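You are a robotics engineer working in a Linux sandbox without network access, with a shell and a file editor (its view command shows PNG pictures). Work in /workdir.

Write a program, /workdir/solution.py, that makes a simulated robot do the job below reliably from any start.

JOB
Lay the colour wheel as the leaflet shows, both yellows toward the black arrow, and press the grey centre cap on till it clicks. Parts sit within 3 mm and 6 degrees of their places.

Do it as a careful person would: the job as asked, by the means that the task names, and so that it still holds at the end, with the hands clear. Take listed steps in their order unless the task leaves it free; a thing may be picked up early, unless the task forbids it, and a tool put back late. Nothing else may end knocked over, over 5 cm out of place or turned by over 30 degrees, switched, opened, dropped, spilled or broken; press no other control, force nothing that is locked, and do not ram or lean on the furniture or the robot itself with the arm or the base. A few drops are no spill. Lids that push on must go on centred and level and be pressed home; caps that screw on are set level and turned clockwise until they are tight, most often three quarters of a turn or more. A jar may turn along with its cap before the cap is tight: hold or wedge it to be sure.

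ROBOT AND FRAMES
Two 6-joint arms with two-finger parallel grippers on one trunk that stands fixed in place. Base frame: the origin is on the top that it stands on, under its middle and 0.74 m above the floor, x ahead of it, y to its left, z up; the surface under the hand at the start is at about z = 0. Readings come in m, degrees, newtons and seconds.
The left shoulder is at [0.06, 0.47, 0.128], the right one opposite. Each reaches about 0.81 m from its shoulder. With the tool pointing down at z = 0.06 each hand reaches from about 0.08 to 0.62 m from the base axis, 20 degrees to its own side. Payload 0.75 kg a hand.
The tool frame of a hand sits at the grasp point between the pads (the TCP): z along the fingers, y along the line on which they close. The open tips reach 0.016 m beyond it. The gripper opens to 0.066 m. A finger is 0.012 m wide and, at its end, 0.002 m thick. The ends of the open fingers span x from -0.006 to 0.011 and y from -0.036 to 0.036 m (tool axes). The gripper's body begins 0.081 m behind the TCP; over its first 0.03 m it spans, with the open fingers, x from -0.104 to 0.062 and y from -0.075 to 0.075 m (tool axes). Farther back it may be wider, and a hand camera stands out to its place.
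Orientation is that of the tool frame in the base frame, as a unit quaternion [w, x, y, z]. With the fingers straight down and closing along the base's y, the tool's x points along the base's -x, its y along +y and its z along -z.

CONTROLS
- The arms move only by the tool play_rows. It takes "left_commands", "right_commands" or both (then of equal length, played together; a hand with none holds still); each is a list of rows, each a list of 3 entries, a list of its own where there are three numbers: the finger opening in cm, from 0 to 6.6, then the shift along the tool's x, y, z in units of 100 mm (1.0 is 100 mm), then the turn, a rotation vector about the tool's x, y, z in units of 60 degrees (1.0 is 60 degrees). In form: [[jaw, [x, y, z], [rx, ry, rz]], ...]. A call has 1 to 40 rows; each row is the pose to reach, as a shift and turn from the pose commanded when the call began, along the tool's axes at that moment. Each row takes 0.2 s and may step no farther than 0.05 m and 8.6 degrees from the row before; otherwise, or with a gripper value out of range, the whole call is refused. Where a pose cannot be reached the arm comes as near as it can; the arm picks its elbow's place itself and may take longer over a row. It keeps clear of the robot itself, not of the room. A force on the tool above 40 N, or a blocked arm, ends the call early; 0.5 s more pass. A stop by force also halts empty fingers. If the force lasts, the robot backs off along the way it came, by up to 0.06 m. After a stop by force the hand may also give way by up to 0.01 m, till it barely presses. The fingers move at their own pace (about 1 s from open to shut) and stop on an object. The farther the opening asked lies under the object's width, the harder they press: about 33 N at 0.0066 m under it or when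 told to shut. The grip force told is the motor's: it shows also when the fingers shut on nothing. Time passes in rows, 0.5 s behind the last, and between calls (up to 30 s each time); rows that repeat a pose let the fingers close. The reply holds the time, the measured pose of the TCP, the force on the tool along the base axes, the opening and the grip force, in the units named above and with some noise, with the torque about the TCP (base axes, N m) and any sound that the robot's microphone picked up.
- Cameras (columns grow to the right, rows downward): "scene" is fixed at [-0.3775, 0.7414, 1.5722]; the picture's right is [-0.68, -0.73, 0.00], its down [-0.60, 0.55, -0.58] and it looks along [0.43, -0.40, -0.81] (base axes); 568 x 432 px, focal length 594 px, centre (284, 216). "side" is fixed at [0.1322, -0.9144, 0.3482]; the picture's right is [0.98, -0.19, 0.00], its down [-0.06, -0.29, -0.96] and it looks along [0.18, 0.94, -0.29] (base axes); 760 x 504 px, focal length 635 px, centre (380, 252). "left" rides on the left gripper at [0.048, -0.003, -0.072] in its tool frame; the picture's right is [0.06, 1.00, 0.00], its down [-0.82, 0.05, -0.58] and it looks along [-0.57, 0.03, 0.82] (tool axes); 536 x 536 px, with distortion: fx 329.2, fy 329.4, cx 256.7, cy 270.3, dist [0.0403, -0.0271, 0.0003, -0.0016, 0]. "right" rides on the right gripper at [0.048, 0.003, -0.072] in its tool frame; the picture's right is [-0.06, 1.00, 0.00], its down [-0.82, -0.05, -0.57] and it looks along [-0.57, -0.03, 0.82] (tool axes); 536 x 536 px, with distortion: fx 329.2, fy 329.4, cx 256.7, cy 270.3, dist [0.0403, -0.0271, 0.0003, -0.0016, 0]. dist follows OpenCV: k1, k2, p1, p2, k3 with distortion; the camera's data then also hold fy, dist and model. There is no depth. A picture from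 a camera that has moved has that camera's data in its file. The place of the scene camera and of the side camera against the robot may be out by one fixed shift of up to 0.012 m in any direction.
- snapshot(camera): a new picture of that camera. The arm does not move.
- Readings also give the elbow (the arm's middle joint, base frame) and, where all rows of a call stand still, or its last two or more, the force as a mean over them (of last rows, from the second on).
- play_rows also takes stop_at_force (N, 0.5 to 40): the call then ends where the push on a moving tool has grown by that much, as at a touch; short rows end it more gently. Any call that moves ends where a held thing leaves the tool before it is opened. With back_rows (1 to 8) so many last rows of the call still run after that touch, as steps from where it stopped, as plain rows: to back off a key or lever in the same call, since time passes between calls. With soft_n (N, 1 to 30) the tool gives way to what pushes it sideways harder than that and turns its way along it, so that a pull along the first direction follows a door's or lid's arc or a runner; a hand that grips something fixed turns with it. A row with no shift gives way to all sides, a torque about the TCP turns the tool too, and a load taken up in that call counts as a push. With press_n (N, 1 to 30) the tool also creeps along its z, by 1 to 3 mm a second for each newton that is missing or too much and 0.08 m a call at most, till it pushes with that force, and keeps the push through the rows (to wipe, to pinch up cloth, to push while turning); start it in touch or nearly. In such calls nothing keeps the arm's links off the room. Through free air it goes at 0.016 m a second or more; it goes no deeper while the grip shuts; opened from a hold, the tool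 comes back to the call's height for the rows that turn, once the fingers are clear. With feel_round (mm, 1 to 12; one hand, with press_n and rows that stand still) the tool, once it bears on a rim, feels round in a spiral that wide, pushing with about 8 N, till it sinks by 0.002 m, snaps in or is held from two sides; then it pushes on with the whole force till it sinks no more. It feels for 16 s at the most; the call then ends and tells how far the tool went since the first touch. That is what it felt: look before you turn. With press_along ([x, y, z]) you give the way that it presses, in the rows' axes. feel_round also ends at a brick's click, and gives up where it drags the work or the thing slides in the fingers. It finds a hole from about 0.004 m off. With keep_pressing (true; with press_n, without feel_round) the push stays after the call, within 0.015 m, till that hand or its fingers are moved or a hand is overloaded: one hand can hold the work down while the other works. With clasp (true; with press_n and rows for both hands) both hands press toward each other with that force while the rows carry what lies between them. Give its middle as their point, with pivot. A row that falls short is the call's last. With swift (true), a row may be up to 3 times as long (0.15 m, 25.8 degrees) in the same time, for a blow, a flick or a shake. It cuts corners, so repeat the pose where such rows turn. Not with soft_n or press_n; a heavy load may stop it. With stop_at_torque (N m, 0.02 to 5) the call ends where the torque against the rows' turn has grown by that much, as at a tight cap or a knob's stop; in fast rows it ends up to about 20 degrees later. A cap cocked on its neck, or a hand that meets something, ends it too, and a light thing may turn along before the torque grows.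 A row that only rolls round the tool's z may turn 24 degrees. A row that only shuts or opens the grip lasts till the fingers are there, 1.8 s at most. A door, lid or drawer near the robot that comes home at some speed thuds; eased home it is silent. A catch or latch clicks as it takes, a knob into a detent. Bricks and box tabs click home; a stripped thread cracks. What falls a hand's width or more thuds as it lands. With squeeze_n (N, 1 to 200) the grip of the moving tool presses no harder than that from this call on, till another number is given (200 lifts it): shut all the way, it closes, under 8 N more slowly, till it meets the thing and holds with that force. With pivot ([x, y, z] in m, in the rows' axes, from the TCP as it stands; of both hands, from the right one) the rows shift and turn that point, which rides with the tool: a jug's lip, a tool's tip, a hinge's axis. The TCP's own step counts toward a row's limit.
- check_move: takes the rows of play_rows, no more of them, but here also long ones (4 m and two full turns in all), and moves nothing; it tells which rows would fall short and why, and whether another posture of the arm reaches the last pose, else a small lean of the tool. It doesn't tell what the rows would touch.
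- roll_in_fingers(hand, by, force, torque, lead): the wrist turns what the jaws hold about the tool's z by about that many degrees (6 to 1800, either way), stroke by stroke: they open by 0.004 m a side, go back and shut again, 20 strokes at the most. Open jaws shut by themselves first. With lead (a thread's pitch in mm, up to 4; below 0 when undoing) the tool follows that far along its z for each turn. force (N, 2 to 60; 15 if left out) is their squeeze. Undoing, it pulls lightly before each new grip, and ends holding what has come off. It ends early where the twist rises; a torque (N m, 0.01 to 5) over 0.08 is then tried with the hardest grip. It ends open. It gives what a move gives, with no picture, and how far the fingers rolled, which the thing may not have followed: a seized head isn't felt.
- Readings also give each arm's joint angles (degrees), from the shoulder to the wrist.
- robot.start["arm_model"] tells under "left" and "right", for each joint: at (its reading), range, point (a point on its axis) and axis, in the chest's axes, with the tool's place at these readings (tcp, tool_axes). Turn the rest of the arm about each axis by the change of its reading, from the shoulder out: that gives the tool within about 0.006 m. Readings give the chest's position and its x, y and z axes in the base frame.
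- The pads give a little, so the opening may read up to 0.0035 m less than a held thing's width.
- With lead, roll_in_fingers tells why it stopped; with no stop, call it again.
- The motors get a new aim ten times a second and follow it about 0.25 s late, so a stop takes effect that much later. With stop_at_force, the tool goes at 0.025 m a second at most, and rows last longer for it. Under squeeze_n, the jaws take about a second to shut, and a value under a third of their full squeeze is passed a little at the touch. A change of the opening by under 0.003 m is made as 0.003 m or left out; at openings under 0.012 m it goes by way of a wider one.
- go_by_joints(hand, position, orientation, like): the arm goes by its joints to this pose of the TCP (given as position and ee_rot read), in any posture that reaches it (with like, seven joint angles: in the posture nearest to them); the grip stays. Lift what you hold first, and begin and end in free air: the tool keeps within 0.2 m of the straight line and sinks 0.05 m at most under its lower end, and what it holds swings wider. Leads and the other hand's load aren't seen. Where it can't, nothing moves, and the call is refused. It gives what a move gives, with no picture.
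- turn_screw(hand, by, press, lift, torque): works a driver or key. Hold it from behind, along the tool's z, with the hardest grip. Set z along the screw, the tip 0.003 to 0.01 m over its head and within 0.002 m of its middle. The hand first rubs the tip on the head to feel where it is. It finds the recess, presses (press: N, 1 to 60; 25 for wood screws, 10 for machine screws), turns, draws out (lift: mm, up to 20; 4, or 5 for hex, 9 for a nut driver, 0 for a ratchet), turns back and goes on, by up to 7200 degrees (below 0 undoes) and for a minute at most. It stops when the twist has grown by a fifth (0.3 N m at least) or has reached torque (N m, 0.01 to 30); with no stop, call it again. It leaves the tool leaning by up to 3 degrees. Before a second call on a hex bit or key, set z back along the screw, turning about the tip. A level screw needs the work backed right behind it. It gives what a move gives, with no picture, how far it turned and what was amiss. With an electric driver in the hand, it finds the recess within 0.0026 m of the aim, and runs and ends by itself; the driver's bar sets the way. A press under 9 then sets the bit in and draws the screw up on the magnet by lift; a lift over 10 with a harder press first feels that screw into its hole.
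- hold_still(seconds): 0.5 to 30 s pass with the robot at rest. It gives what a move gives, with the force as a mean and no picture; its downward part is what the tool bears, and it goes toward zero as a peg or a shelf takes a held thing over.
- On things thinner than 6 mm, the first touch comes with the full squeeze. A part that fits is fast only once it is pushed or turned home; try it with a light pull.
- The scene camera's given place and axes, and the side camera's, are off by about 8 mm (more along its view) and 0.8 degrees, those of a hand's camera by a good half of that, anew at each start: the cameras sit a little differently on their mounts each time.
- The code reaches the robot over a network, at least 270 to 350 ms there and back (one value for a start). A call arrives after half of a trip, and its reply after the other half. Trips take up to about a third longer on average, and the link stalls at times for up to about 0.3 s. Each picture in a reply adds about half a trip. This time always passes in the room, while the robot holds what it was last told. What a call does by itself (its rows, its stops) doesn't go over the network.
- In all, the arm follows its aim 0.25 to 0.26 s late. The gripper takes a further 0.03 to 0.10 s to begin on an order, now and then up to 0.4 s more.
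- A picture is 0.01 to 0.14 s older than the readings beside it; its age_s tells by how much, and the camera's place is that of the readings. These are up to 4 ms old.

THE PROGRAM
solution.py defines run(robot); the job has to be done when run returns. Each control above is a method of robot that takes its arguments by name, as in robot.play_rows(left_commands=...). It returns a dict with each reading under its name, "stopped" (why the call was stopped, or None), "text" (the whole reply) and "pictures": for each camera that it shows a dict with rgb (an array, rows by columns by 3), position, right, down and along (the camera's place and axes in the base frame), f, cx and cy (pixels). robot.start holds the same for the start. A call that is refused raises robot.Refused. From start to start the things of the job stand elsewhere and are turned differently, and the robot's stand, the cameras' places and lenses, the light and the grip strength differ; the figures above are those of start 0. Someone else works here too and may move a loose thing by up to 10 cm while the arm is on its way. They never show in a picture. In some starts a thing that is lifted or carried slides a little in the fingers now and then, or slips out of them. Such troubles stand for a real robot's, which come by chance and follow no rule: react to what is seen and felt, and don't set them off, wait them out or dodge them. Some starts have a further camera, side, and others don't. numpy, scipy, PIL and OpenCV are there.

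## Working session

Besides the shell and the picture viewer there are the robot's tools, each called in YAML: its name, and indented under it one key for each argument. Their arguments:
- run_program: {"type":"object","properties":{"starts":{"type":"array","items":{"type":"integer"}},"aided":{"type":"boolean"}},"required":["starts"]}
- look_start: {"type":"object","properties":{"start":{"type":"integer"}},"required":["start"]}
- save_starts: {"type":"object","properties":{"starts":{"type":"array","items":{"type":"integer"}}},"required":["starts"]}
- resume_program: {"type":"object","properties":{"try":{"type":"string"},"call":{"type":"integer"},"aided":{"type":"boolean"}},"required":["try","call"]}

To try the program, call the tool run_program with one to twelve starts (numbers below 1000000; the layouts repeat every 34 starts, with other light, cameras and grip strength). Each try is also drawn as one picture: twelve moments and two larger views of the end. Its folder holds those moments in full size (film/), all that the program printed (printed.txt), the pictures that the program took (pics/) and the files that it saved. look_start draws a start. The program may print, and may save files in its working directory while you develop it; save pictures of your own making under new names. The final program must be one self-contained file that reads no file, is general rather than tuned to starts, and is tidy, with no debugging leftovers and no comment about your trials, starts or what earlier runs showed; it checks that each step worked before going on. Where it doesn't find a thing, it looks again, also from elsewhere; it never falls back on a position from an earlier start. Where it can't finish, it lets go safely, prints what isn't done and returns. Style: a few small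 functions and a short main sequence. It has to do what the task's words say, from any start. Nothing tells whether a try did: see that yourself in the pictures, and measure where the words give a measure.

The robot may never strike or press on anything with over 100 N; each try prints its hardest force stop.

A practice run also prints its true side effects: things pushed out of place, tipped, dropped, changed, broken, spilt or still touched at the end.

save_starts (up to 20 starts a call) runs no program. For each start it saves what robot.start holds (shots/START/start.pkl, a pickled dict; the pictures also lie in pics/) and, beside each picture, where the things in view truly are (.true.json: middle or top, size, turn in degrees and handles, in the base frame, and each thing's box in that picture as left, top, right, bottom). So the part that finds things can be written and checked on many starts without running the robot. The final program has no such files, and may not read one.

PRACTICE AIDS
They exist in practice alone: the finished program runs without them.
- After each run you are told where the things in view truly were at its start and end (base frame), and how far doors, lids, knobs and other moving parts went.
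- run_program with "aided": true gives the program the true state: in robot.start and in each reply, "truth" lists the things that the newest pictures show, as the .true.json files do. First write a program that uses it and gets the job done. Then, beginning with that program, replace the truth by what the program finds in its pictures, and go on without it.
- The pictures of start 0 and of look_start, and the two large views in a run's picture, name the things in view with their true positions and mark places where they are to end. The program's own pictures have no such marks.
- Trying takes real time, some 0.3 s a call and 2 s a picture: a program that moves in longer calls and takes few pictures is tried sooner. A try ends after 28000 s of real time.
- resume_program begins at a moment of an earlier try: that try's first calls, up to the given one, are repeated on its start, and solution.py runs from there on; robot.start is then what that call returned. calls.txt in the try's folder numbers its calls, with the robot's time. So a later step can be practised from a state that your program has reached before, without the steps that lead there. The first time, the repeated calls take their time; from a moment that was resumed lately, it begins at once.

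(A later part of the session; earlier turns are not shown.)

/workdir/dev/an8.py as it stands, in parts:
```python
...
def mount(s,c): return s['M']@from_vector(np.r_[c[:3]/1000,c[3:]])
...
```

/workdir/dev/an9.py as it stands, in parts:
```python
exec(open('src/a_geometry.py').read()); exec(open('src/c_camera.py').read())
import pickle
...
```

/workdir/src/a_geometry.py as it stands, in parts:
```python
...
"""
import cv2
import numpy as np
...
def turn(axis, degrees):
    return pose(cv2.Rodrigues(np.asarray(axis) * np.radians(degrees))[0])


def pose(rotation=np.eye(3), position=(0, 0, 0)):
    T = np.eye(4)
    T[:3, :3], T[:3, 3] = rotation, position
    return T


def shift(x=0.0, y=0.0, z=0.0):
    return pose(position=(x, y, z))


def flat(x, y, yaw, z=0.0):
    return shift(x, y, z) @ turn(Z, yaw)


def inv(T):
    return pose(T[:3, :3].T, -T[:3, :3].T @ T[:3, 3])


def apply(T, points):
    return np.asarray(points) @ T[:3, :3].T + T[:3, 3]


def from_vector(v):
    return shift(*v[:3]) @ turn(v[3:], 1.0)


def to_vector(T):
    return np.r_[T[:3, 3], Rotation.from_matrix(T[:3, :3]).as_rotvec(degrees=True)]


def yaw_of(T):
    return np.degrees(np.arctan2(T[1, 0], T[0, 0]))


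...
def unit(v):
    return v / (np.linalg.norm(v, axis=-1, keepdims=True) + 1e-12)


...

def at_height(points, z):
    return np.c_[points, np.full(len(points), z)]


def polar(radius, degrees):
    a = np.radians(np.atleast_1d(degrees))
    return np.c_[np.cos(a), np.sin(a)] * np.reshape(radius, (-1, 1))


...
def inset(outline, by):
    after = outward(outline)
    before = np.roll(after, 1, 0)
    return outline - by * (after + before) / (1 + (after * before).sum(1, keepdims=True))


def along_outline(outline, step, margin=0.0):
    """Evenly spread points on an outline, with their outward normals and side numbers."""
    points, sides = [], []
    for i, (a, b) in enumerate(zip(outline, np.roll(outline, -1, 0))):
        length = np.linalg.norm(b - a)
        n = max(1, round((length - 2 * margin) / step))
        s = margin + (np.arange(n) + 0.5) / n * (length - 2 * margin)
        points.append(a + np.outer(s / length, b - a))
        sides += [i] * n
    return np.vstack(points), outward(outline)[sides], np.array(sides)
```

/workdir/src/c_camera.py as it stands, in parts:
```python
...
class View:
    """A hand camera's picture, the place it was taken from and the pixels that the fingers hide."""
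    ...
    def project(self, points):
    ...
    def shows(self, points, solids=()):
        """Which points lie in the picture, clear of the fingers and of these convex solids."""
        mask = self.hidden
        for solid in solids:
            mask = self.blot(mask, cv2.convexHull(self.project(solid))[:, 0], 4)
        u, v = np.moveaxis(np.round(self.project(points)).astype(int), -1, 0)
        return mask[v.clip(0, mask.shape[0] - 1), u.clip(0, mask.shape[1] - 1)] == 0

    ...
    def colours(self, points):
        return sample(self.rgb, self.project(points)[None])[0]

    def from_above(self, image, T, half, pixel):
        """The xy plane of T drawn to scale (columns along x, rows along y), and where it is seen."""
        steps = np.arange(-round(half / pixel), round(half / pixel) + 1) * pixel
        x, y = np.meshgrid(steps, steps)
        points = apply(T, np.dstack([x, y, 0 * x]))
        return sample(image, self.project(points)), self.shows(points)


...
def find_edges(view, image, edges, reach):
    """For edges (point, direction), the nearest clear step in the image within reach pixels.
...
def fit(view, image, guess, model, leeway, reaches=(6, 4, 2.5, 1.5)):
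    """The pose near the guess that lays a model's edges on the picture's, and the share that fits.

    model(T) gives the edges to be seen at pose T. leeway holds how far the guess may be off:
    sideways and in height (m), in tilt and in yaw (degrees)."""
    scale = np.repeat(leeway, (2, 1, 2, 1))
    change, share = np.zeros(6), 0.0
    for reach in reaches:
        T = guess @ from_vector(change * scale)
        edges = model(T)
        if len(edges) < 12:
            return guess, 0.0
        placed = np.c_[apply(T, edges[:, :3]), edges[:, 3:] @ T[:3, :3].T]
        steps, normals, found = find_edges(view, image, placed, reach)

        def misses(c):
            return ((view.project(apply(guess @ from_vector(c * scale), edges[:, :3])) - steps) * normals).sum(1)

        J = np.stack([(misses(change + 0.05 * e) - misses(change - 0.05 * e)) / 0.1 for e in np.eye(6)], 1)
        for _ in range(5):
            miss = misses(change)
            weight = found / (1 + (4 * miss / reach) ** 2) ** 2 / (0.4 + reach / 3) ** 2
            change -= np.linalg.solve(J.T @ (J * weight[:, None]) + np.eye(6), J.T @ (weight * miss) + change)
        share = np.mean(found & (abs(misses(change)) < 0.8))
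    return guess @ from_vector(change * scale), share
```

```bash
cd /workdir; python - <<'E'
s=open('src/a_geometry.py').read()
i=s.index('def along_outline')
s=s[:i]+'''def edges_of(outline, z, step=0.002):
    """Evenly spread points on an outline at height z, each with the direction of its side."""
    edges = []
    for a, b in zip(at_height(outline, z), at_height(np.roll(outline, -1, 0), z)):
        n = max(1, round(np.linalg.norm(b - a) / step))
        edges.append(np.c_[a + np.outer(np.arange(1, n + 1) / (n + 1), b - a), np.tile(unit(b - a), (n, 1))])
    return np.vstack(edges)


def moved(T, edges):
    return np.c_[apply(T, edges[:, :3]), edges[:, 3:] @ T[:3, :3].T]


def facing(edges, eye):
    """Above zero for the edges of upright sides that are turned toward the eye."""
    return np.cross(unit(eye - edges[:, :3]), edges[:, 3:])[:, 2]


def prism(outline, low, high):
    return np.vstack([at_height(outline, low), at_height(outline, high)])


'''
open('src/a_geometry.py','w').write(s)
s=open('src/c_camera.py').read()
s=s.replace('''        placed = np.c_[apply(T, edges[:, :3]), edges[:, 3:] @ T[:3, :3].T]
        steps, normals, found = find_edges(view, image, placed, reach)''','''        steps, normals, found = find_edges(view, image, moved(T, edges), reach)''')
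open('src/c_camera.py','w').write(s)
E
cat > src/b_things.py <<'E'
# ---------------------------------------------------------------- the kit

# The board's frame lies on its top, at the pin, with y toward the arrow.
BOARD_HALF, BOARD_TOP, POCKET_DEPTH, PIN_TOP = 0.135, 0.018, 0.005, 0.020
SQUARE = polar(BOARD_HALF * 2 ** 0.5, [45, 135, 225, 315])
PIN = prism(polar(0.003, range(0, 360, 45)), 0, PIN_TOP)
ARROW = np.array([[0, 0.1245, 0], [-0.002, 0.1235, 0], [0.002, 0.1235, 0], [0, 0.126, 0]])
KNOB = polar(0.00645, range(0, 360, 15))


class Shape:
    """A flat part with a knob. Its frame lies under the knob, with y away from the pin."""
    thick, height, width = 0.010, 0.027, 0.013

    def __init__(self, cell, radius):
        self.radius = radius
        self.outline, self.pocket = inset(cell, 0.0027) - [0, radius], inset(cell, 0.0022) - [0, radius]
        self.size = np.linalg.norm(self.outline, axis=1).max()
        self.top, self.foot = edges_of(self.outline, self.thick), edges_of(self.outline, 0)
        self.rim = edges_of(self.pocket, POCKET_DEPTH, 0.003)
        self.body, self.knob = prism(self.outline, 0, self.thick), prism(KNOB, self.thick, self.height)

    def solids(self, T):
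        return [apply(T, self.body), apply(T, self.knob)]

    def edges(self, view, T):
        """The edges that the view can show of this shape at pose T."""
        eye = view.eye(T)
        side = facing(self.top, eye) * self.thick * view.lens["f"] / np.linalg.norm(eye)
        body = np.vstack([self.top[(side < 0.7) | (side > 3.5)], self.foot[side >= 0.7]])
        body = body[view.shows(apply(T, body[:, :3]), [apply(T, self.knob)])]
        knob = cylinder_edges(KNOB, self.thick, self.height - 0.0017, eye)
        return np.vstack([body, knob[view.shows(apply(T, knob[:, :3]))]])


def cylinder_edges(circle, low, high, eye):
    near, far = edges_of(circle, low), edges_of(circle, high)
    beside = unit(np.array([-eye[1], eye[0]])) * np.linalg.norm(circle[0])
    sides = [[*(s * beside), z, 0, 0, s] for s in (1, -1) for z in np.linspace(low, high, 7)[1:-1]]
    sides = sides if np.hypot(*eye[:2]) > 0.2 * eye[2] else []
    return np.vstack([near[facing(near, eye) > 0], far[facing(far, eye) < 0], *sides])


KITE = Shape(polar([0, 0.0386, 0.0772, 0.0386], [0, 30, 90, 150]), 0.0363)
TRIANGLE = Shape(polar(0.0772, [30, 90, 150]), 0.0555)
SEGMENT = Shape(polar([0.0793] + [0.1172] * 5 + [0.0793], [75, 75, 82.5, 90, 97.5, 105, 105]), 0.0915)

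# The leaflet's wheel, clockwise from the arrow.
RING = "yellow amber orange scarlet red magenta violet indigo blue teal green lime".split()


class Part:
    def __init__(self, colour, kind, shape, clockwise):
        self.name, self.colour, self.shape = f"{colour} {kind}", colour, shape
        self.seat = turn(Z, -clockwise) @ shift(0, shape.radius, -POCKET_DEPTH)
        self.pose, self.tint, self.seated = None, None, False


def list_parts():
    kites = [Part(RING[i], "kite", KITE, 30 * i) for i in (0, 4, 8)]
    triangles = [Part(RING[i], "triangle", TRIANGLE, 30 * i) for i in (2, 6, 10)]
    return kites + triangles, [Part(colour, "segment", SEGMENT, 30 * i) for i, colour in enumerate(RING)]


E
cat > src/d_arm.py <<'E'
# ---------------------------------------------------------------- the arms

UPPER_ARM, FOREARM, HAND = 0.3059, 0.3, 0.1997
LOWEST, HIGHEST = np.array([-170, -88, 16, -170, 15, -171]), np.array([170, 79, 162, 170, 122, 171])
OPEN = 0.066
# One finger's outline as the hand camera sees it (tool frame, y from its pad).
FINGER = np.array([[18, 100, -30], [18, 22, -30], [9, 1.5, 16], [9, 0, 16], [-1, 0, 16], [-27, 7, -55],
                   [-27, 100, -55]]) / 1000
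# How far an arm may differ from its readings: joint zeros, bending, its base, its camera's mount.
ARM_LEEWAY = np.r_[1.5, 1.5, 1.5, 3, 3, 3, 1, 1, 1, [0.006] * 3, 0.4, 0.4, 0.01, 0.004, 0.004, 0.006, [0.5] * 3]
DITHER = np.array([0.65, 2.0, -1.45, 0.7, -0.8, 0.7])


class Stopped(Exception):
    """A move ended before its last row."""


def forward(q):
    elbow = turn(Z, q[0]) @ turn(Y, q[1]) @ shift(z=UPPER_ARM) @ turn(Y, q[2])
    return elbow @ shift(z=FOREARM) @ turn(Z, q[3]) @ turn(Y, q[4]) @ turn(Z, q[5]) @ shift(z=HAND)


def inverse(T):
    """Joint angles for a tool pose in the shoulder's frame; out of reach, the arm is stretched."""
    wrist = T[:3, 3] - HAND * T[:3, 2]
    elbow = np.arccos(np.clip((wrist @ wrist - UPPER_ARM ** 2 - FOREARM ** 2) / (2 * UPPER_ARM * FOREARM), -1, 1))
    shoulder = (np.arctan2(np.hypot(*wrist[:2]), wrist[2])
                - np.arctan2(FOREARM * np.sin(elbow), UPPER_ARM + FOREARM * np.cos(elbow)))
    q = np.degrees([np.arctan2(wrist[1], wrist[0]), shoulder, elbow])
    W = turn(Y, -q[1] - q[2]) @ turn(Z, -q[0]) @ T
    return np.r_[q, np.degrees([np.arctan2(W[1, 2], W[0, 2]), np.arccos(W[2, 2]), np.arctan2(W[2, 1], -W[2, 0])])]


def loads(q):
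    """The weight on the shoulder, elbow and wrist, as shares of the most they bear."""
    upper, fore, hand = np.sin(np.radians([q[1], q[1] + q[2], q[1] + q[2] + q[4]]))
    return np.array([0.55 * upper + 0.35 * fore + 0.1 * hand, 0.75 * fore + 0.25 * hand, hand])


def droop(q):
    """By how much the soft joints hang below their command."""
    shoulder, elbow, _ = loads(q)
    return np.array([0, 1.5 * shoulder, 0.55 * elbow, 0, 0, 0])


def down(x, y, z, yaw, lean=0.0):
    """A tool pose with the fingers down; a lean swings their tips toward the camera's side."""
    return flat(x, y, yaw, z) @ turn(Y, 180 + lean)


def camera_pose(picture):
    axes = np.stack([picture["right"], picture["down"], picture["along"]], 1)
    return pose(Rotation.from_matrix(axes).as_matrix(), picture["position"])


def fingers(tool, gap):
    return [apply(tool, (FINGER + [0, gap / 2, 0]) * [1, side, 1]) for side in (1, -1)]


class Arm:
    """One arm. Joint angles are those of its readings; poses are true ones, once it is calibrated."""

    def __init__(self, robot, hand):
        self.robot, self.hand, self.side = robot, hand, 1 if hand == "left" else -1
        self.shoulder = shift(0.06, 0.47 * self.side, 0.128)
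        self.errors, self.trim, self.jaw = np.zeros(len(ARM_LEEWAY)), np.zeros(6), OPEN
        self.read(robot.start)
        self.mount = inv(self.shoulder @ forward(self.q)) @ camera_pose(robot.start["pictures"][hand])
        self.take_command()

    def bent(self, q, errors):
        bending = errors[6:9] * loads(q)
        return errors[:6] + [0, bending[0], bending[1], 0, bending[2], 0]

    def tool(self, q=None, errors=None):
        q, errors = self.q if q is None else q, self.errors if errors is None else errors
        return self.shoulder @ from_vector(errors[9:15]) @ forward(q + self.bent(q, errors))

    def camera(self, errors=None):
        """The camera's pose in the tool's frame."""
        return self.mount @ from_vector((self.errors if errors is None else errors)[15:])

    def joints(self, T):
        q = inverse(inv(self.shoulder @ from_vector(self.errors[9:15])) @ T)
        q = q - self.bent(q - self.errors[:6], self.errors)
        return q

    def reaches(self, T):
        q = self.joints(T)
        return bool(np.all((q > LOWEST) & (q < HIGHEST)))

    def read(self, reply):
        w, x, y, z = reply[self.hand + "_ee_rot"]
        self.q = inverse(inv(self.shoulder) @ pose(Rotation.from_quat([x, y, z, w]).as_matrix(),
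                                                   reply[self.hand + "_position"]))
        self.gap, self.reply = reply[self.hand + "_finger_gap"], reply

    def take_command(self):
        """Rows count from the pose last commanded: make that a known one, where the arm now is."""
        self.command = self.q - droop(self.q)
        T = self.shoulder @ forward(self.command)
        x, y, z, w = Rotation.from_matrix(T[:3, :3]).as_quat()
        self.read(self.robot.go_by_joints(hand=self.hand, position=T[:3, 3].tolist(), orientation=[w, x, y, z],
                                          like=self.reply[self.hand + "_joint angles"]))

    def play(self, path, **options):
        """Go through these joint angles, a row each, or more rows where the step is long."""
        rows, last = [], self.command
        for q in path:
            aim = q - droop(q) + self.trim
            step = to_vector(inv(forward(last)) @ forward(aim))
            n = int(max(np.linalg.norm(step[:3]) / 0.035, np.linalg.norm(step[3:]) / 7, abs(aim - last).max() / 7)) + 1
            rows += list(np.linspace(last, aim, n + 1)[1:])
            last = aim
        for i in range(0, len(rows), 22):
            steps = [to_vector(inv(forward(self.command)) @ forward(q)) for q in rows[i:i + 22]]
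            commands = [[self.jaw * 100, (v[:3] * 10).tolist(), (v[3:] / 60).tolist()] for v in steps]
            self.read(self.robot.play_rows(**{self.hand + "_commands": commands}, **options))
            self.command = rows[i:i + 22][-1]
            if self.reply["stopped"] or "out of reach" in self.reply["text"]:
                reason = self.reply["stopped"] or "out of reach"
                self.take_command()
                raise Stopped(reason)

    def settle(self, T, within=0.002, tries=4):
        """Go to a pose; a fading dither frees the joints from their friction."""
        q = self.joints(T)
        for _ in range(tries):
            self.play([q + DITHER * (-1) ** (k + 1) * (1 - k / 11) for k in range(12)])
            self.trim = np.clip(self.trim + 0.6 * (q - self.q), -1, 1)
            miss = self.tool()[:3, 3] - T[:3, 3]
            if np.linalg.norm(miss * [1, 1, 0.4]) < within:
                return

    def look(self):
        picture = self.robot.snapshot(camera=self.hand)["pictures"][self.hand]
        self.q = inverse(inv(self.shoulder) @ camera_pose(picture) @ inv(self.mount))
        return View(picture, self.tool() @ self.camera(), fingers(self.tool(), self.gap))

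    def around(self, heading, radius, z, lean=0.0):
        """A pose at a heading (outward from straight ahead) and distance from the shoulder."""
        x, y = self.shoulder[:2, 3] + polar(radius, heading * self.side)[0]
        return down(x, y, z, heading * self.side, lean)

    def swing(self, T):
        """Go to a pose by the joints and come to rest."""
        self.play([self.joints(T)] * 3)

    def park(self):
        self.swing(self.around(30, 0.28, 0.3, 15))


E
cat > src/e_board.py <<'E'
# ---------------------------------------------------------------- the board and the calibration

class Board:
    def __init__(self, parts):
        self.parts, self.pose = parts, None

    def edges(self, view, T, solids=()):
        """Edges from the pale top to something darker: its sides, the pockets, the parts in them."""
        eye, seated = view.eye(T), [p for p in self.parts if p.seated]
        rims, tops = [edges_of(SQUARE[::-1], 0, 0.005)], [np.zeros((0, 6))]
        for part in self.parts:
            rim, top = moved(part.seat, part.shape.rim), moved(part.seat, part.shape.top[::2])
            rims.append(rim[facing(rim, eye) > 0.1] if part.seated else rim)
            tops.append(top[(facing(top, eye) < 0) & part.seated])
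        rims, tops = np.vstack(rims), np.vstack(tops)
        solids = [*solids, apply(T, PIN)] + [apply(T @ p.seat, p.shape.knob) for p in seated]
        above = [apply(T @ p.seat, at_height(inset(p.shape.outline, 0.001), p.shape.thick)) for p in seated]
        return np.vstack([rims[view.shows(apply(T, rims[:, :3]), solids + above)],
                          tops[view.shows(apply(T, tops[:, :3]), solids)]])

    def pattern(self, yaw, pixel):
        """The pockets as a template, dark on pale."""
        half = round(0.128 / pixel)
        image = np.ones((2 * half + 1,) * 2, np.float32)
        for part in self.parts:
            corners = apply(turn(Z, yaw) @ part.seat, at_height(part.shape.pocket, 0))[:, :2] / pixel + half
            cv2.fillPoly(image, [np.round(corners * 16).astype(np.int32)], 0, cv2.LINE_8, 4)
        image -= cv2.GaussianBlur(image, (0, 0), 4)
        return image / np.linalg.norm(image)

    def search(self, view, guess, reach, yaws, scales=(1.0,)):
        """Match the pockets' pattern within reach of the guess, then fit all edges to the picture."""
        pixel, best = 0.002, (-np.inf, guess)
        for scale in scales:
            image, seen = view.from_above(view.pale, guess, (0.128 + reach) * scale, pixel * scale)
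            image, seen = np.log(image + 20), seen.astype(np.float32)
            image = (image - cv2.GaussianBlur(image * seen, (0, 0), 4) / (cv2.GaussianBlur(seen, (0, 0), 4) + 1e-3)) * seen
            for yaw in yaws:
                scores = cv2.matchTemplate(image, self.pattern(yaw, pixel), cv2.TM_CCORR)
                _, score, _, at = cv2.minMaxLoc(scores)
                if score > best[0]:
                    T = guess @ flat(*(np.array(at) - (len(scores) - 1) / 2) * pixel * scale, yaw)
                    T[:3, 3] += (T[:3, 3] - view.place[:3, 3]) * (1 / scale - 1)
                    best = score, T
        return fit(view, view.pale, best[1], lambda T: self.edges(view, T), (0.01, 0.01, 5, 5), (8, 6, 4, 3, 2, 1.5))


def find_board(arm, board):
    """Find the pockets; their pattern tells the board's turn up to a third of a circle."""
    for x, y, yaw in ((0.24, 0, 0), (0.25, 0.1, -15), (0.2, -0.05, 0), (0.33, 0.15, -30), (0.15, 0.15, 0)):
        arm.swing(down(x, y * arm.side, 0.27, yaw * arm.side, 5))
        view = arm.look()
        T, share = board.search(view, flat(x + 0.12, 0, 0, BOARD_TOP), 0.24, range(0, 120, 3), (0.93, 1, 1.07))
        if share > 0.5:
            board.pose = T
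            return True
    return False


def board_viewpoints(arm, board, count):
    """Reachable places to see the board from, as unlike one another as can be, in a short round."""
    toward = unit((arm.shoulder[:3, 3] - board.pose[:3, 3]) * [1, 1, 0])
    choices = []
    for yaw, lean, roll, far in product(range(0, 360, 20), (-12, 8, 28), (-18, 0, 18), (0.11, 0.2)):
        T = down(0, 0, 0, yaw, lean) @ turn(X, roll)
        T[:3, 3] = board.pose[:3, 3] + 0.04 * toward - far * (T[:3, :3] @ unit(np.array([-0.45, 0, 0.9])))
        if arm.reaches(T) and arm.joints(T)[2] > 35 and T[2, 3] > 0.105 and T[0, 3] < board.pose[0, 3] + 0.03:
            choices.append(arm.joints(T))
    chosen = [arm.q]
    while choices and len(chosen) <= count:
        gaps = np.linalg.norm((np.array(choices)[:, None] - chosen) * [3, 3, 2, 3, 3, 1], axis=2).min(1)
        chosen.append(choices.pop(gaps.argmax()))
    return sorted(chosen[1:], key=lambda q: q[5])


def fingertips(views):
    """Inner columns and top rows of the open fingers: the two patches that stay dark in all views."""
    bright = np.percentile([view.rgb[..., 0] for view in views], 80, axis=0)
    dark = cv2.morphologyEx((bright < 0.45 * np.median(bright[:150])).astype(np.uint8), cv2.MORPH_OPEN, np.ones((3, 3)))
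    boxes = cv2.connectedComponentsWithStats(dark)[2][1:].tolist()
    left, right = sorted(sorted(boxes, key=lambda box: -box[4])[:2])
    return np.array([left[0] + left[2], right[0], left[1], right[1]]) - 0.5


def solve_errors(arm, board, sightings, tips, board_known):
    """Fit the arm's errors and the board's place to sightings (joint angles, board in the camera)."""
    start, probe = flat(*board.pose[:2, 3], yaw_of(board.pose), BOARD_TOP), sightings[0][2]

    def misses(x):
        errors, place = x[3:] * ARM_LEEWAY, start @ flat(x[0] / 100, x[1] / 100, x[2])
        camera, found = arm.camera(errors), [x[3:], x[:3] * (30 if board_known else 0.1)]
        for q, seen, _ in sightings:
            miss = to_vector(inv(arm.tool(q, errors)) @ place @ inv(seen) @ inv(camera)) / np.repeat([5e-4, 0.12], 3)
            found.append(miss / (1 + miss @ miss / 40) ** 0.25)
        if tips is not None:
            left, right = (probe.project(apply(probe.place, f)) for f in fingers(inv(camera), OPEN)[::-1])
            found.append(([left[4, 0], right[4, 0], left[3, 1], right[3, 1]] - tips) / 1.5)
        return np.concatenate(found)

    x = np.r_[0, 0, 0, arm.errors / ARM_LEEWAY]
    for _ in range(6):
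        here = misses(x)
        J = np.stack([(misses(x + 0.01 * e) - here) / 0.01 for e in np.eye(len(x))], 1)
        x -= np.linalg.lstsq(J, here, rcond=None)[0]
    arm.errors, board.pose = x[3:] * ARM_LEEWAY, start @ flat(x[0] / 100, x[1] / 100, x[2])


def calibrate(arm, board, board_known):
    """Learn where the arm and its camera truly are from many views of the board."""
    sightings, views = [], []
    for q in board_viewpoints(arm, board, 12):
        arm.play([q])
        arm.settle(arm.tool(q), tries=1)
        views.append(arm.look())
        T, share = board.search(views[-1], board.pose, 0.06, range(-9, 10, 3), (0.88, 0.94, 1, 1.06, 1.12))
        if share > 0.5:
            sightings.append((arm.q, inv(views[-1].place) @ T, views[-1]))
            solve_errors(arm, board, sightings, None, board_known)
    if len(sightings) < 5:
        return None
    solve_errors(arm, board, sightings, fingertips(views), board_known)
    return sightings


def turn_to_arrow(board, sightings):
    """Of the three turns that fit the pockets, take the one with the black arrow ahead."""
    def darkness(third):
        shades = []
        for _, seen, view in sightings:
            T = view.place @ seen @ turn(Z, third)
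            arrow, beside = apply(T, ARROW), apply(T, ARROW + [0.035, 0, 0])
            if view.shows(np.vstack([arrow, beside])).all():
                shades.append(1 - view.colours(arrow).mean() / view.colours(beside).mean())
        return np.median(shades) if shades else 0.25

    board.pose = board.pose @ turn(Z, max((0, 120, 240), key=darkness))


E
sed -i 's/^import cv2/from itertools import product\n\nimport cv2/' src/a_geometry.py
cat > dev/dbg.py <<'E'

# ---- debug
import pickle as _pk, sys as _sys, time as _time, os as _os
np.set_printoptions(precision=2,suppress=True,linewidth=200)
_LOG=open('log.txt','w')
def log(*a):
    print(*a,file=_LOG); _LOG.flush()
def mm(T): return np.r_[T[:3,3]*1000,to_vector(T)[3:]].round(2)
_NV=[0]
_look=Arm.look
def _look2(self):
    v=_look(self); v.n=_NV[0]; _NV[0]+=1; v.q=self.q.copy(); v.hand=self.hand; v.gap=self.gap; v.tool=self.tool()
    _pk.dump(dict(pic=v.lens,place=v.place,tool=v.tool,gap=v.gap,q=v.q,hand=v.hand),open('v%04d.pkl'%v.n,'wb'))
    return v
Arm.look=_look2
E
cat > dev/t_survey.py <<'E'
def run(robot):
    inner,ring=list_parts(); board=Board(inner+ring)
    arms=[Arm(robot,h) for h in('left','right')]
    arms[1].park()
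    _s=Board.search
    def s2(self,view,*a):
        t=_time.process_time(); T,sh=_s(self,view,*a); log('search',view.n,view.q.round(),mm(T),'%.2f'%sh,'%.1fs'%(_time.process_time()-t)); return T,sh
    Board.search=s2
    assert find_board(arms[0],board)
    S=[]; out={}
    for a in arms:
        if a is arms[1]: a.swing(a.around(-50,.35,.28,10))
        s=calibrate(a,board,a is arms[1]); S+=s
        log(a.hand,len(s),a.errors[:9],a.errors[9:12]*1000,a.errors[12:15],a.errors[15:18]*1000,a.errors[18:],mm(board.pose))
        r=np.array([mm(inv(a.tool(q))@board.pose@inv(seen)@inv(a.camera())) for q,seen,_ in s]); log('rms',np.sqrt((r**2).mean(0)))
        out[a.hand]=[]
        for h,r,z,l in [(h,.43,.27,8) for h in(-60,-36,-12,12)]+[(h,.28,.3,15) for h in(12,-12,-36,-60,-84)]:
            a.swing(a.around(h,r,z,l)); out[a.hand].append(a.look().n)
        a.park()
    turn_to_arrow(board,S)
    t=[x for x in robot.start['truth'] if 'board' in x['name']] if 'truth' in robot.start else None
    log('BOARD',board.pose[:2,3]*1000,yaw_of(board.pose),t)
    _pk.dump(dict(out=out,board=board.pose,truth=robot.start.get('truth'),errors=[a.errors for a in arms],S=[(q,seen,v.n) for q,seen,v in S]),open('survey.pkl','wb'))
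E
cat src/[a-e]_*.py dev/dbg.py dev/t_survey.py > solution.py; python -c "exec(open('solution.py').read())"; rm -f log.txt
```

```text
(no output)
```

run_program:
  starts: [10]
  aided: true

```text
start 10: the program ran to its end; ended at 240 s after 119 calls; force stops 0; side effects: none; picture: runs/011_start10/film.png
truly, at the start (base frame, m): colour wheel board middle [0.39, 0.0, 0.019], turned -90.0 degrees; yellow kite middle [0.419, 0.267, 0.014], turned -109.0 degrees; red kite middle [0.29, 0.317, 0.014], turned -98.0 degrees; blue kite middle [0.094, 0.305, 0.014], turned 76.0 degrees; orange triangle middle [0.387, -0.19, 0.014], turned 12.0 degrees; violet triangle middle [0.346, -0.467, 0.014], turned 1.0 degrees; green triangle middle [0.506, -0.299, 0.014], turned -67.0 degrees; yellow segment middle [0.194, -0.138, 0.014], turned 30.0 degrees; amber segment middle [0.55, 0.305, 0.014], turned -157.0 degrees; orange segment middle [0.371, -0.374, 0.014], turned 23.0 degrees; scarlet segment middle [0.15, 0.08, 0.014], turned 39.0 degrees; red segment middle [0.442, 0.389, 0.014], turned -100.0 degrees; magenta segment middle [0.281, -0.293, 0.014], turned 85.0 degrees; violet segment middle [0.182, 0.26, 0.014], turned -38.0 degrees; indigo segment middle [0.506, -0.444, 0.014], turned 106.0 degrees; blue segment middle [0.557, 0.218, 0.014], turned -98.0 degrees
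truly, at the end (base frame, m): colour wheel board middle [0.39, 0.0, 0.019], turned -90.0 degrees; yellow kite middle [0.419, 0.267, 0.014], turned -109.0 degrees; red kite middle [0.29, 0.317, 0.014], turned -98.0 degrees; blue kite middle [0.094, 0.305, 0.014], turned 76.0 degrees; orange triangle middle [0.387, -0.19, 0.014], turned 12.0 degrees; violet triangle middle [0.346, -0.467, 0.014], turned 1.0 degrees; green triangle middle [0.506, -0.299, 0.014], turned -67.0 degrees; yellow segment middle [0.194, -0.138, 0.014], turned 30.0 degrees; amber segment middle [0.55, 0.305, 0.014], turned -157.0 degrees; orange segment middle [0.371, -0.374, 0.014], turned 23.0 degrees; scarlet segment middle [0.15, 0.08, 0.014], turned 39.0 degrees; red segment middle [0.442, 0.389, 0.014], turned -100.0 degrees; magenta segment middle [0.281, -0.293, 0.014], turned 85.0 degrees; violet segment middle [0.182, 0.26, 0.014], turned -38.0 degrees; indigo segment middle [0.506, -0.444, 0.014], turned 106.0 degrees; blue segment middle [0.557, 0.218, 0.014], turned -98.0 degrees
```

```bash
cd /workdir; d=$(ls -d runs/* | tail -1); cat $d/log.txt | cut -c1-220; du -sh $d; df -h . | tail -1
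```

```text
search 0 [-67.  53.   8.  -5. 121. -70.] [398.02  -2.52  18.44   0.98  -0.99  28.55] 0.86 0.2s
search 1 [ -46.   30.   79.  -23.   43. -168.] [390.07   5.88  12.95   1.17  -1.28  27.93] 0.89 0.1s
search 2 [ -76.   34.   62.   19.   73. -118.] [395.34  -2.32  20.51   0.9   -0.26  28.96] 0.86 0.1s
search 3 [ -44.   43.   38.  -27.   91. -106.] [391.44  -4.87  17.45   0.21   0.13  30.06] 0.86 0.1s
search 4 [-54.  10.  95. -10.  56. -28.] [392.84  -4.36  18.06   0.18   0.09  29.93] 0.87 0.1s
search 5 [-70.  17.  86.  21.  69. -18.] [391.66  -2.65  17.83   0.     0.01  29.84] 0.86 0.1s
search 6 [-55.  50.  41.  -2.  97. -15.] [391.4   -2.77  18.6   -0.01  -0.08  29.8 ] 0.89 0.1s
search 7 [-33.  36.  59. -21.  91.  50.] [393.31  -1.7   18.03  -0.07  -0.01  29.99] 0.87 0.1s
search 8 [-68.  44.  56.  33.  83.  52.] [394.36  -0.52  18.09   0.03  -0.02  30.11] 0.88 0.1s
search 9 [-54.  53.  35.   8.  89. 106.] [394.34  -0.43  18.    -0.04  -0.05  30.12] 0.92 0.1s
search 10 [-51.  27.  84.  -3.  36. 156.] [394.6    0.08  17.97   0.02   0.    30.16] 0.90 0.1s
search 11 [-45.  42.  56. -14.  66. 160.] [395.22   0.17  17.8   -0.07   0.01  30.19] 0.91 0.1s
search 12 [-68.  30.  62.  24.  64. 161.] [395.95   0.65  17.92  -0.03   0.    30.31] 0.86 0.1s
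left 12 [ 2.16  0.05 -0.13 -0.81 -0.84 -1.02 -0.13  0.    0.11] [ 1.35  2.45 -2.12] [-0.14  0.34  0.  ] [ 4.26 -2.24 -3.3 ] [-0.    0.21 -0.31] [409.88  11.3   18.     0.     0.    31.79]
rms [0.22 0.26 0.19 0.03 0.04 0.02]
search 22 [  45.   46.   51.   14.   69. -160.] [388.6   12.49  27.3    3.75  -3.72  30.81] 0.88 0.1s
search 23 [  51.   29.   81.    4.   37. -156.] [403.05  11.31  24.1   -0.06  -1.1   30.88] 0.88 0.1s
search 24 [  61.   38.   65.  -22.   57. -131.] [407.97  11.6   20.25  -0.28   0.11  31.82] 0.91 0.1s
search 25 [  67.   54.   39.  -33.   83. -125.] [409.68  11.15  18.53  -0.05   0.14  31.81] 0.89 0.1s
search 26 [ 36.  26.  74.  21.  78. -30.] [408.21   7.57  15.95  -0.5   -0.37  31.58] 0.87 0.1s
search 27 [ 59.  13.  91. -15.  59. -13.] [409.93  11.63  18.3   -0.26  -0.    31.62] 0.87 0.1s
search 28 [ 63.  53.  39. -17.  97.   1.] [408.99  10.74  18.21   0.05   0.01  31.82] 0.90 0.1s
search 29 [41. 55. 38. 32. 96. 46.] [408.48  11.23  18.66   0.29  -0.07  31.78] 0.89 0.1s
search 30 [55. 26. 67. 13. 72. 73.] [409.45  11.28  17.93  -0.01  -0.01  31.68] 0.88 0.1s
search 31 [ 75.  36.  57. -18.  75. 116.] [408.87  11.43  18.55   0.11   0.06  31.68] 0.90 0.1s
search 32 [ 39.  39.  48.  27.  74. 151.] [408.3   11.24  17.75   0.12  -0.    31.73] 0.89 0.1s
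search 33 [ 46.  33.  75.  22.  44. 169.] [408.67  11.1   17.98  -0.11   0.05  31.63] 0.87 0.1s
right 12 [ 2.3   0.22  0.04 -2.64  3.72  2.64 -0.24 -0.12  0.07] [43.79  3.18 -2.16] [-0.01  0.3   0.  ] [-2.53 -3.29 -1.31] [-0.77 -0.23  0.19] [408.31  11.2   18.     0.     0.    31.66]
rms [0.25 0.21 0.18 0.07 0.04 0.05]
BOARD [408.31  11.2 ] -88.33891529618649 [{'name': 'colour wheel board', 'centre': [0.39, 0.0, 0.019], 'size': [0.27, 0.27, 0.038], 'yaw': -90.0, 'tilt': 0, 'foot_top_z': [0.0, 0.038]}]
61M	runs/011_start10
/dev/vda        252G  2.1G   80G   3% /
```

```bash
cd /workdir; python - <<'E'
s=open('src/e_board.py').read()
a=s.index('def solve_errors'); b=s.index('def calibrate')
s=s[:a]+'''def solve_errors(arm, board, sightings, tips, board_known):
    """Fit the arm's errors and the board's place to sightings (joint angles, board in the camera)."""
    start, probe = flat(*board.pose[:2, 3], yaw_of(board.pose), BOARD_TOP), sightings[0][2]

    def place(x):
        return start @ flat(x[0] / 100, x[1] / 100, x[2])

    def misses(x):
        errors = x[3:] * ARM_LEEWAY
        camera = arm.camera(errors)
        found = [to_vector(inv(arm.tool(q, errors)) @ place(x) @ inv(camera @ seen)) / np.repeat([4e-4, 0.08], 3)
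                 for q, seen, _ in sightings] + [x[3:], x[:3] * (30 if board_known else 0.1)]
        if tips is not None:
            right, left = (probe.project(finger) for finger in fingers(probe.place @ inv(camera), OPEN))
            found.append(([left[4, 0], right[4, 0], left[3, 1], right[3, 1]] - tips) / 1.5)
        return np.concatenate(found)

    x = np.r_[0, 0, 0, arm.errors / ARM_LEEWAY]
    for _ in range(5):
        miss, weight = misses(x), np.ones(len(misses(x)))
        weight[:6 * len(sightings)] = (1 + miss[:6 * len(sightings)] ** 2 / 9) ** -0.5
        x -= np.linalg.lstsq(slopes(misses, x) * weight[:, None], miss * weight, rcond=None)[0]
    arm.errors, board.pose = x[3:] * ARM_LEEWAY, place(x)


'''+s[b:]
open('src/e_board.py','w').write(s)
s=open('src/a_geometry.py').read()
s=s.replace('''def at_height(''','''def slopes(function, x):
    return np.stack([(function(x + 0.05 * e) - function(x - 0.05 * e)) / 0.1 for e in np.eye(len(x))], 1)


def at_height(''')
open('src/a_geometry.py','w').write(s)
s=open('src/c_camera.py').read()
s=s.replace("J = np.stack([(misses(change + 0.05 * e) - misses(change - 0.05 * e)) / 0.1 for e in np.eye(6)], 1)","J = slopes(misses, change)")
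open('src/c_camera.py','w').write(s)
E
cat src/[a-e]_*.py dev/dbg.py dev/t_survey.py > solution.py
```

```text
(no output)
```

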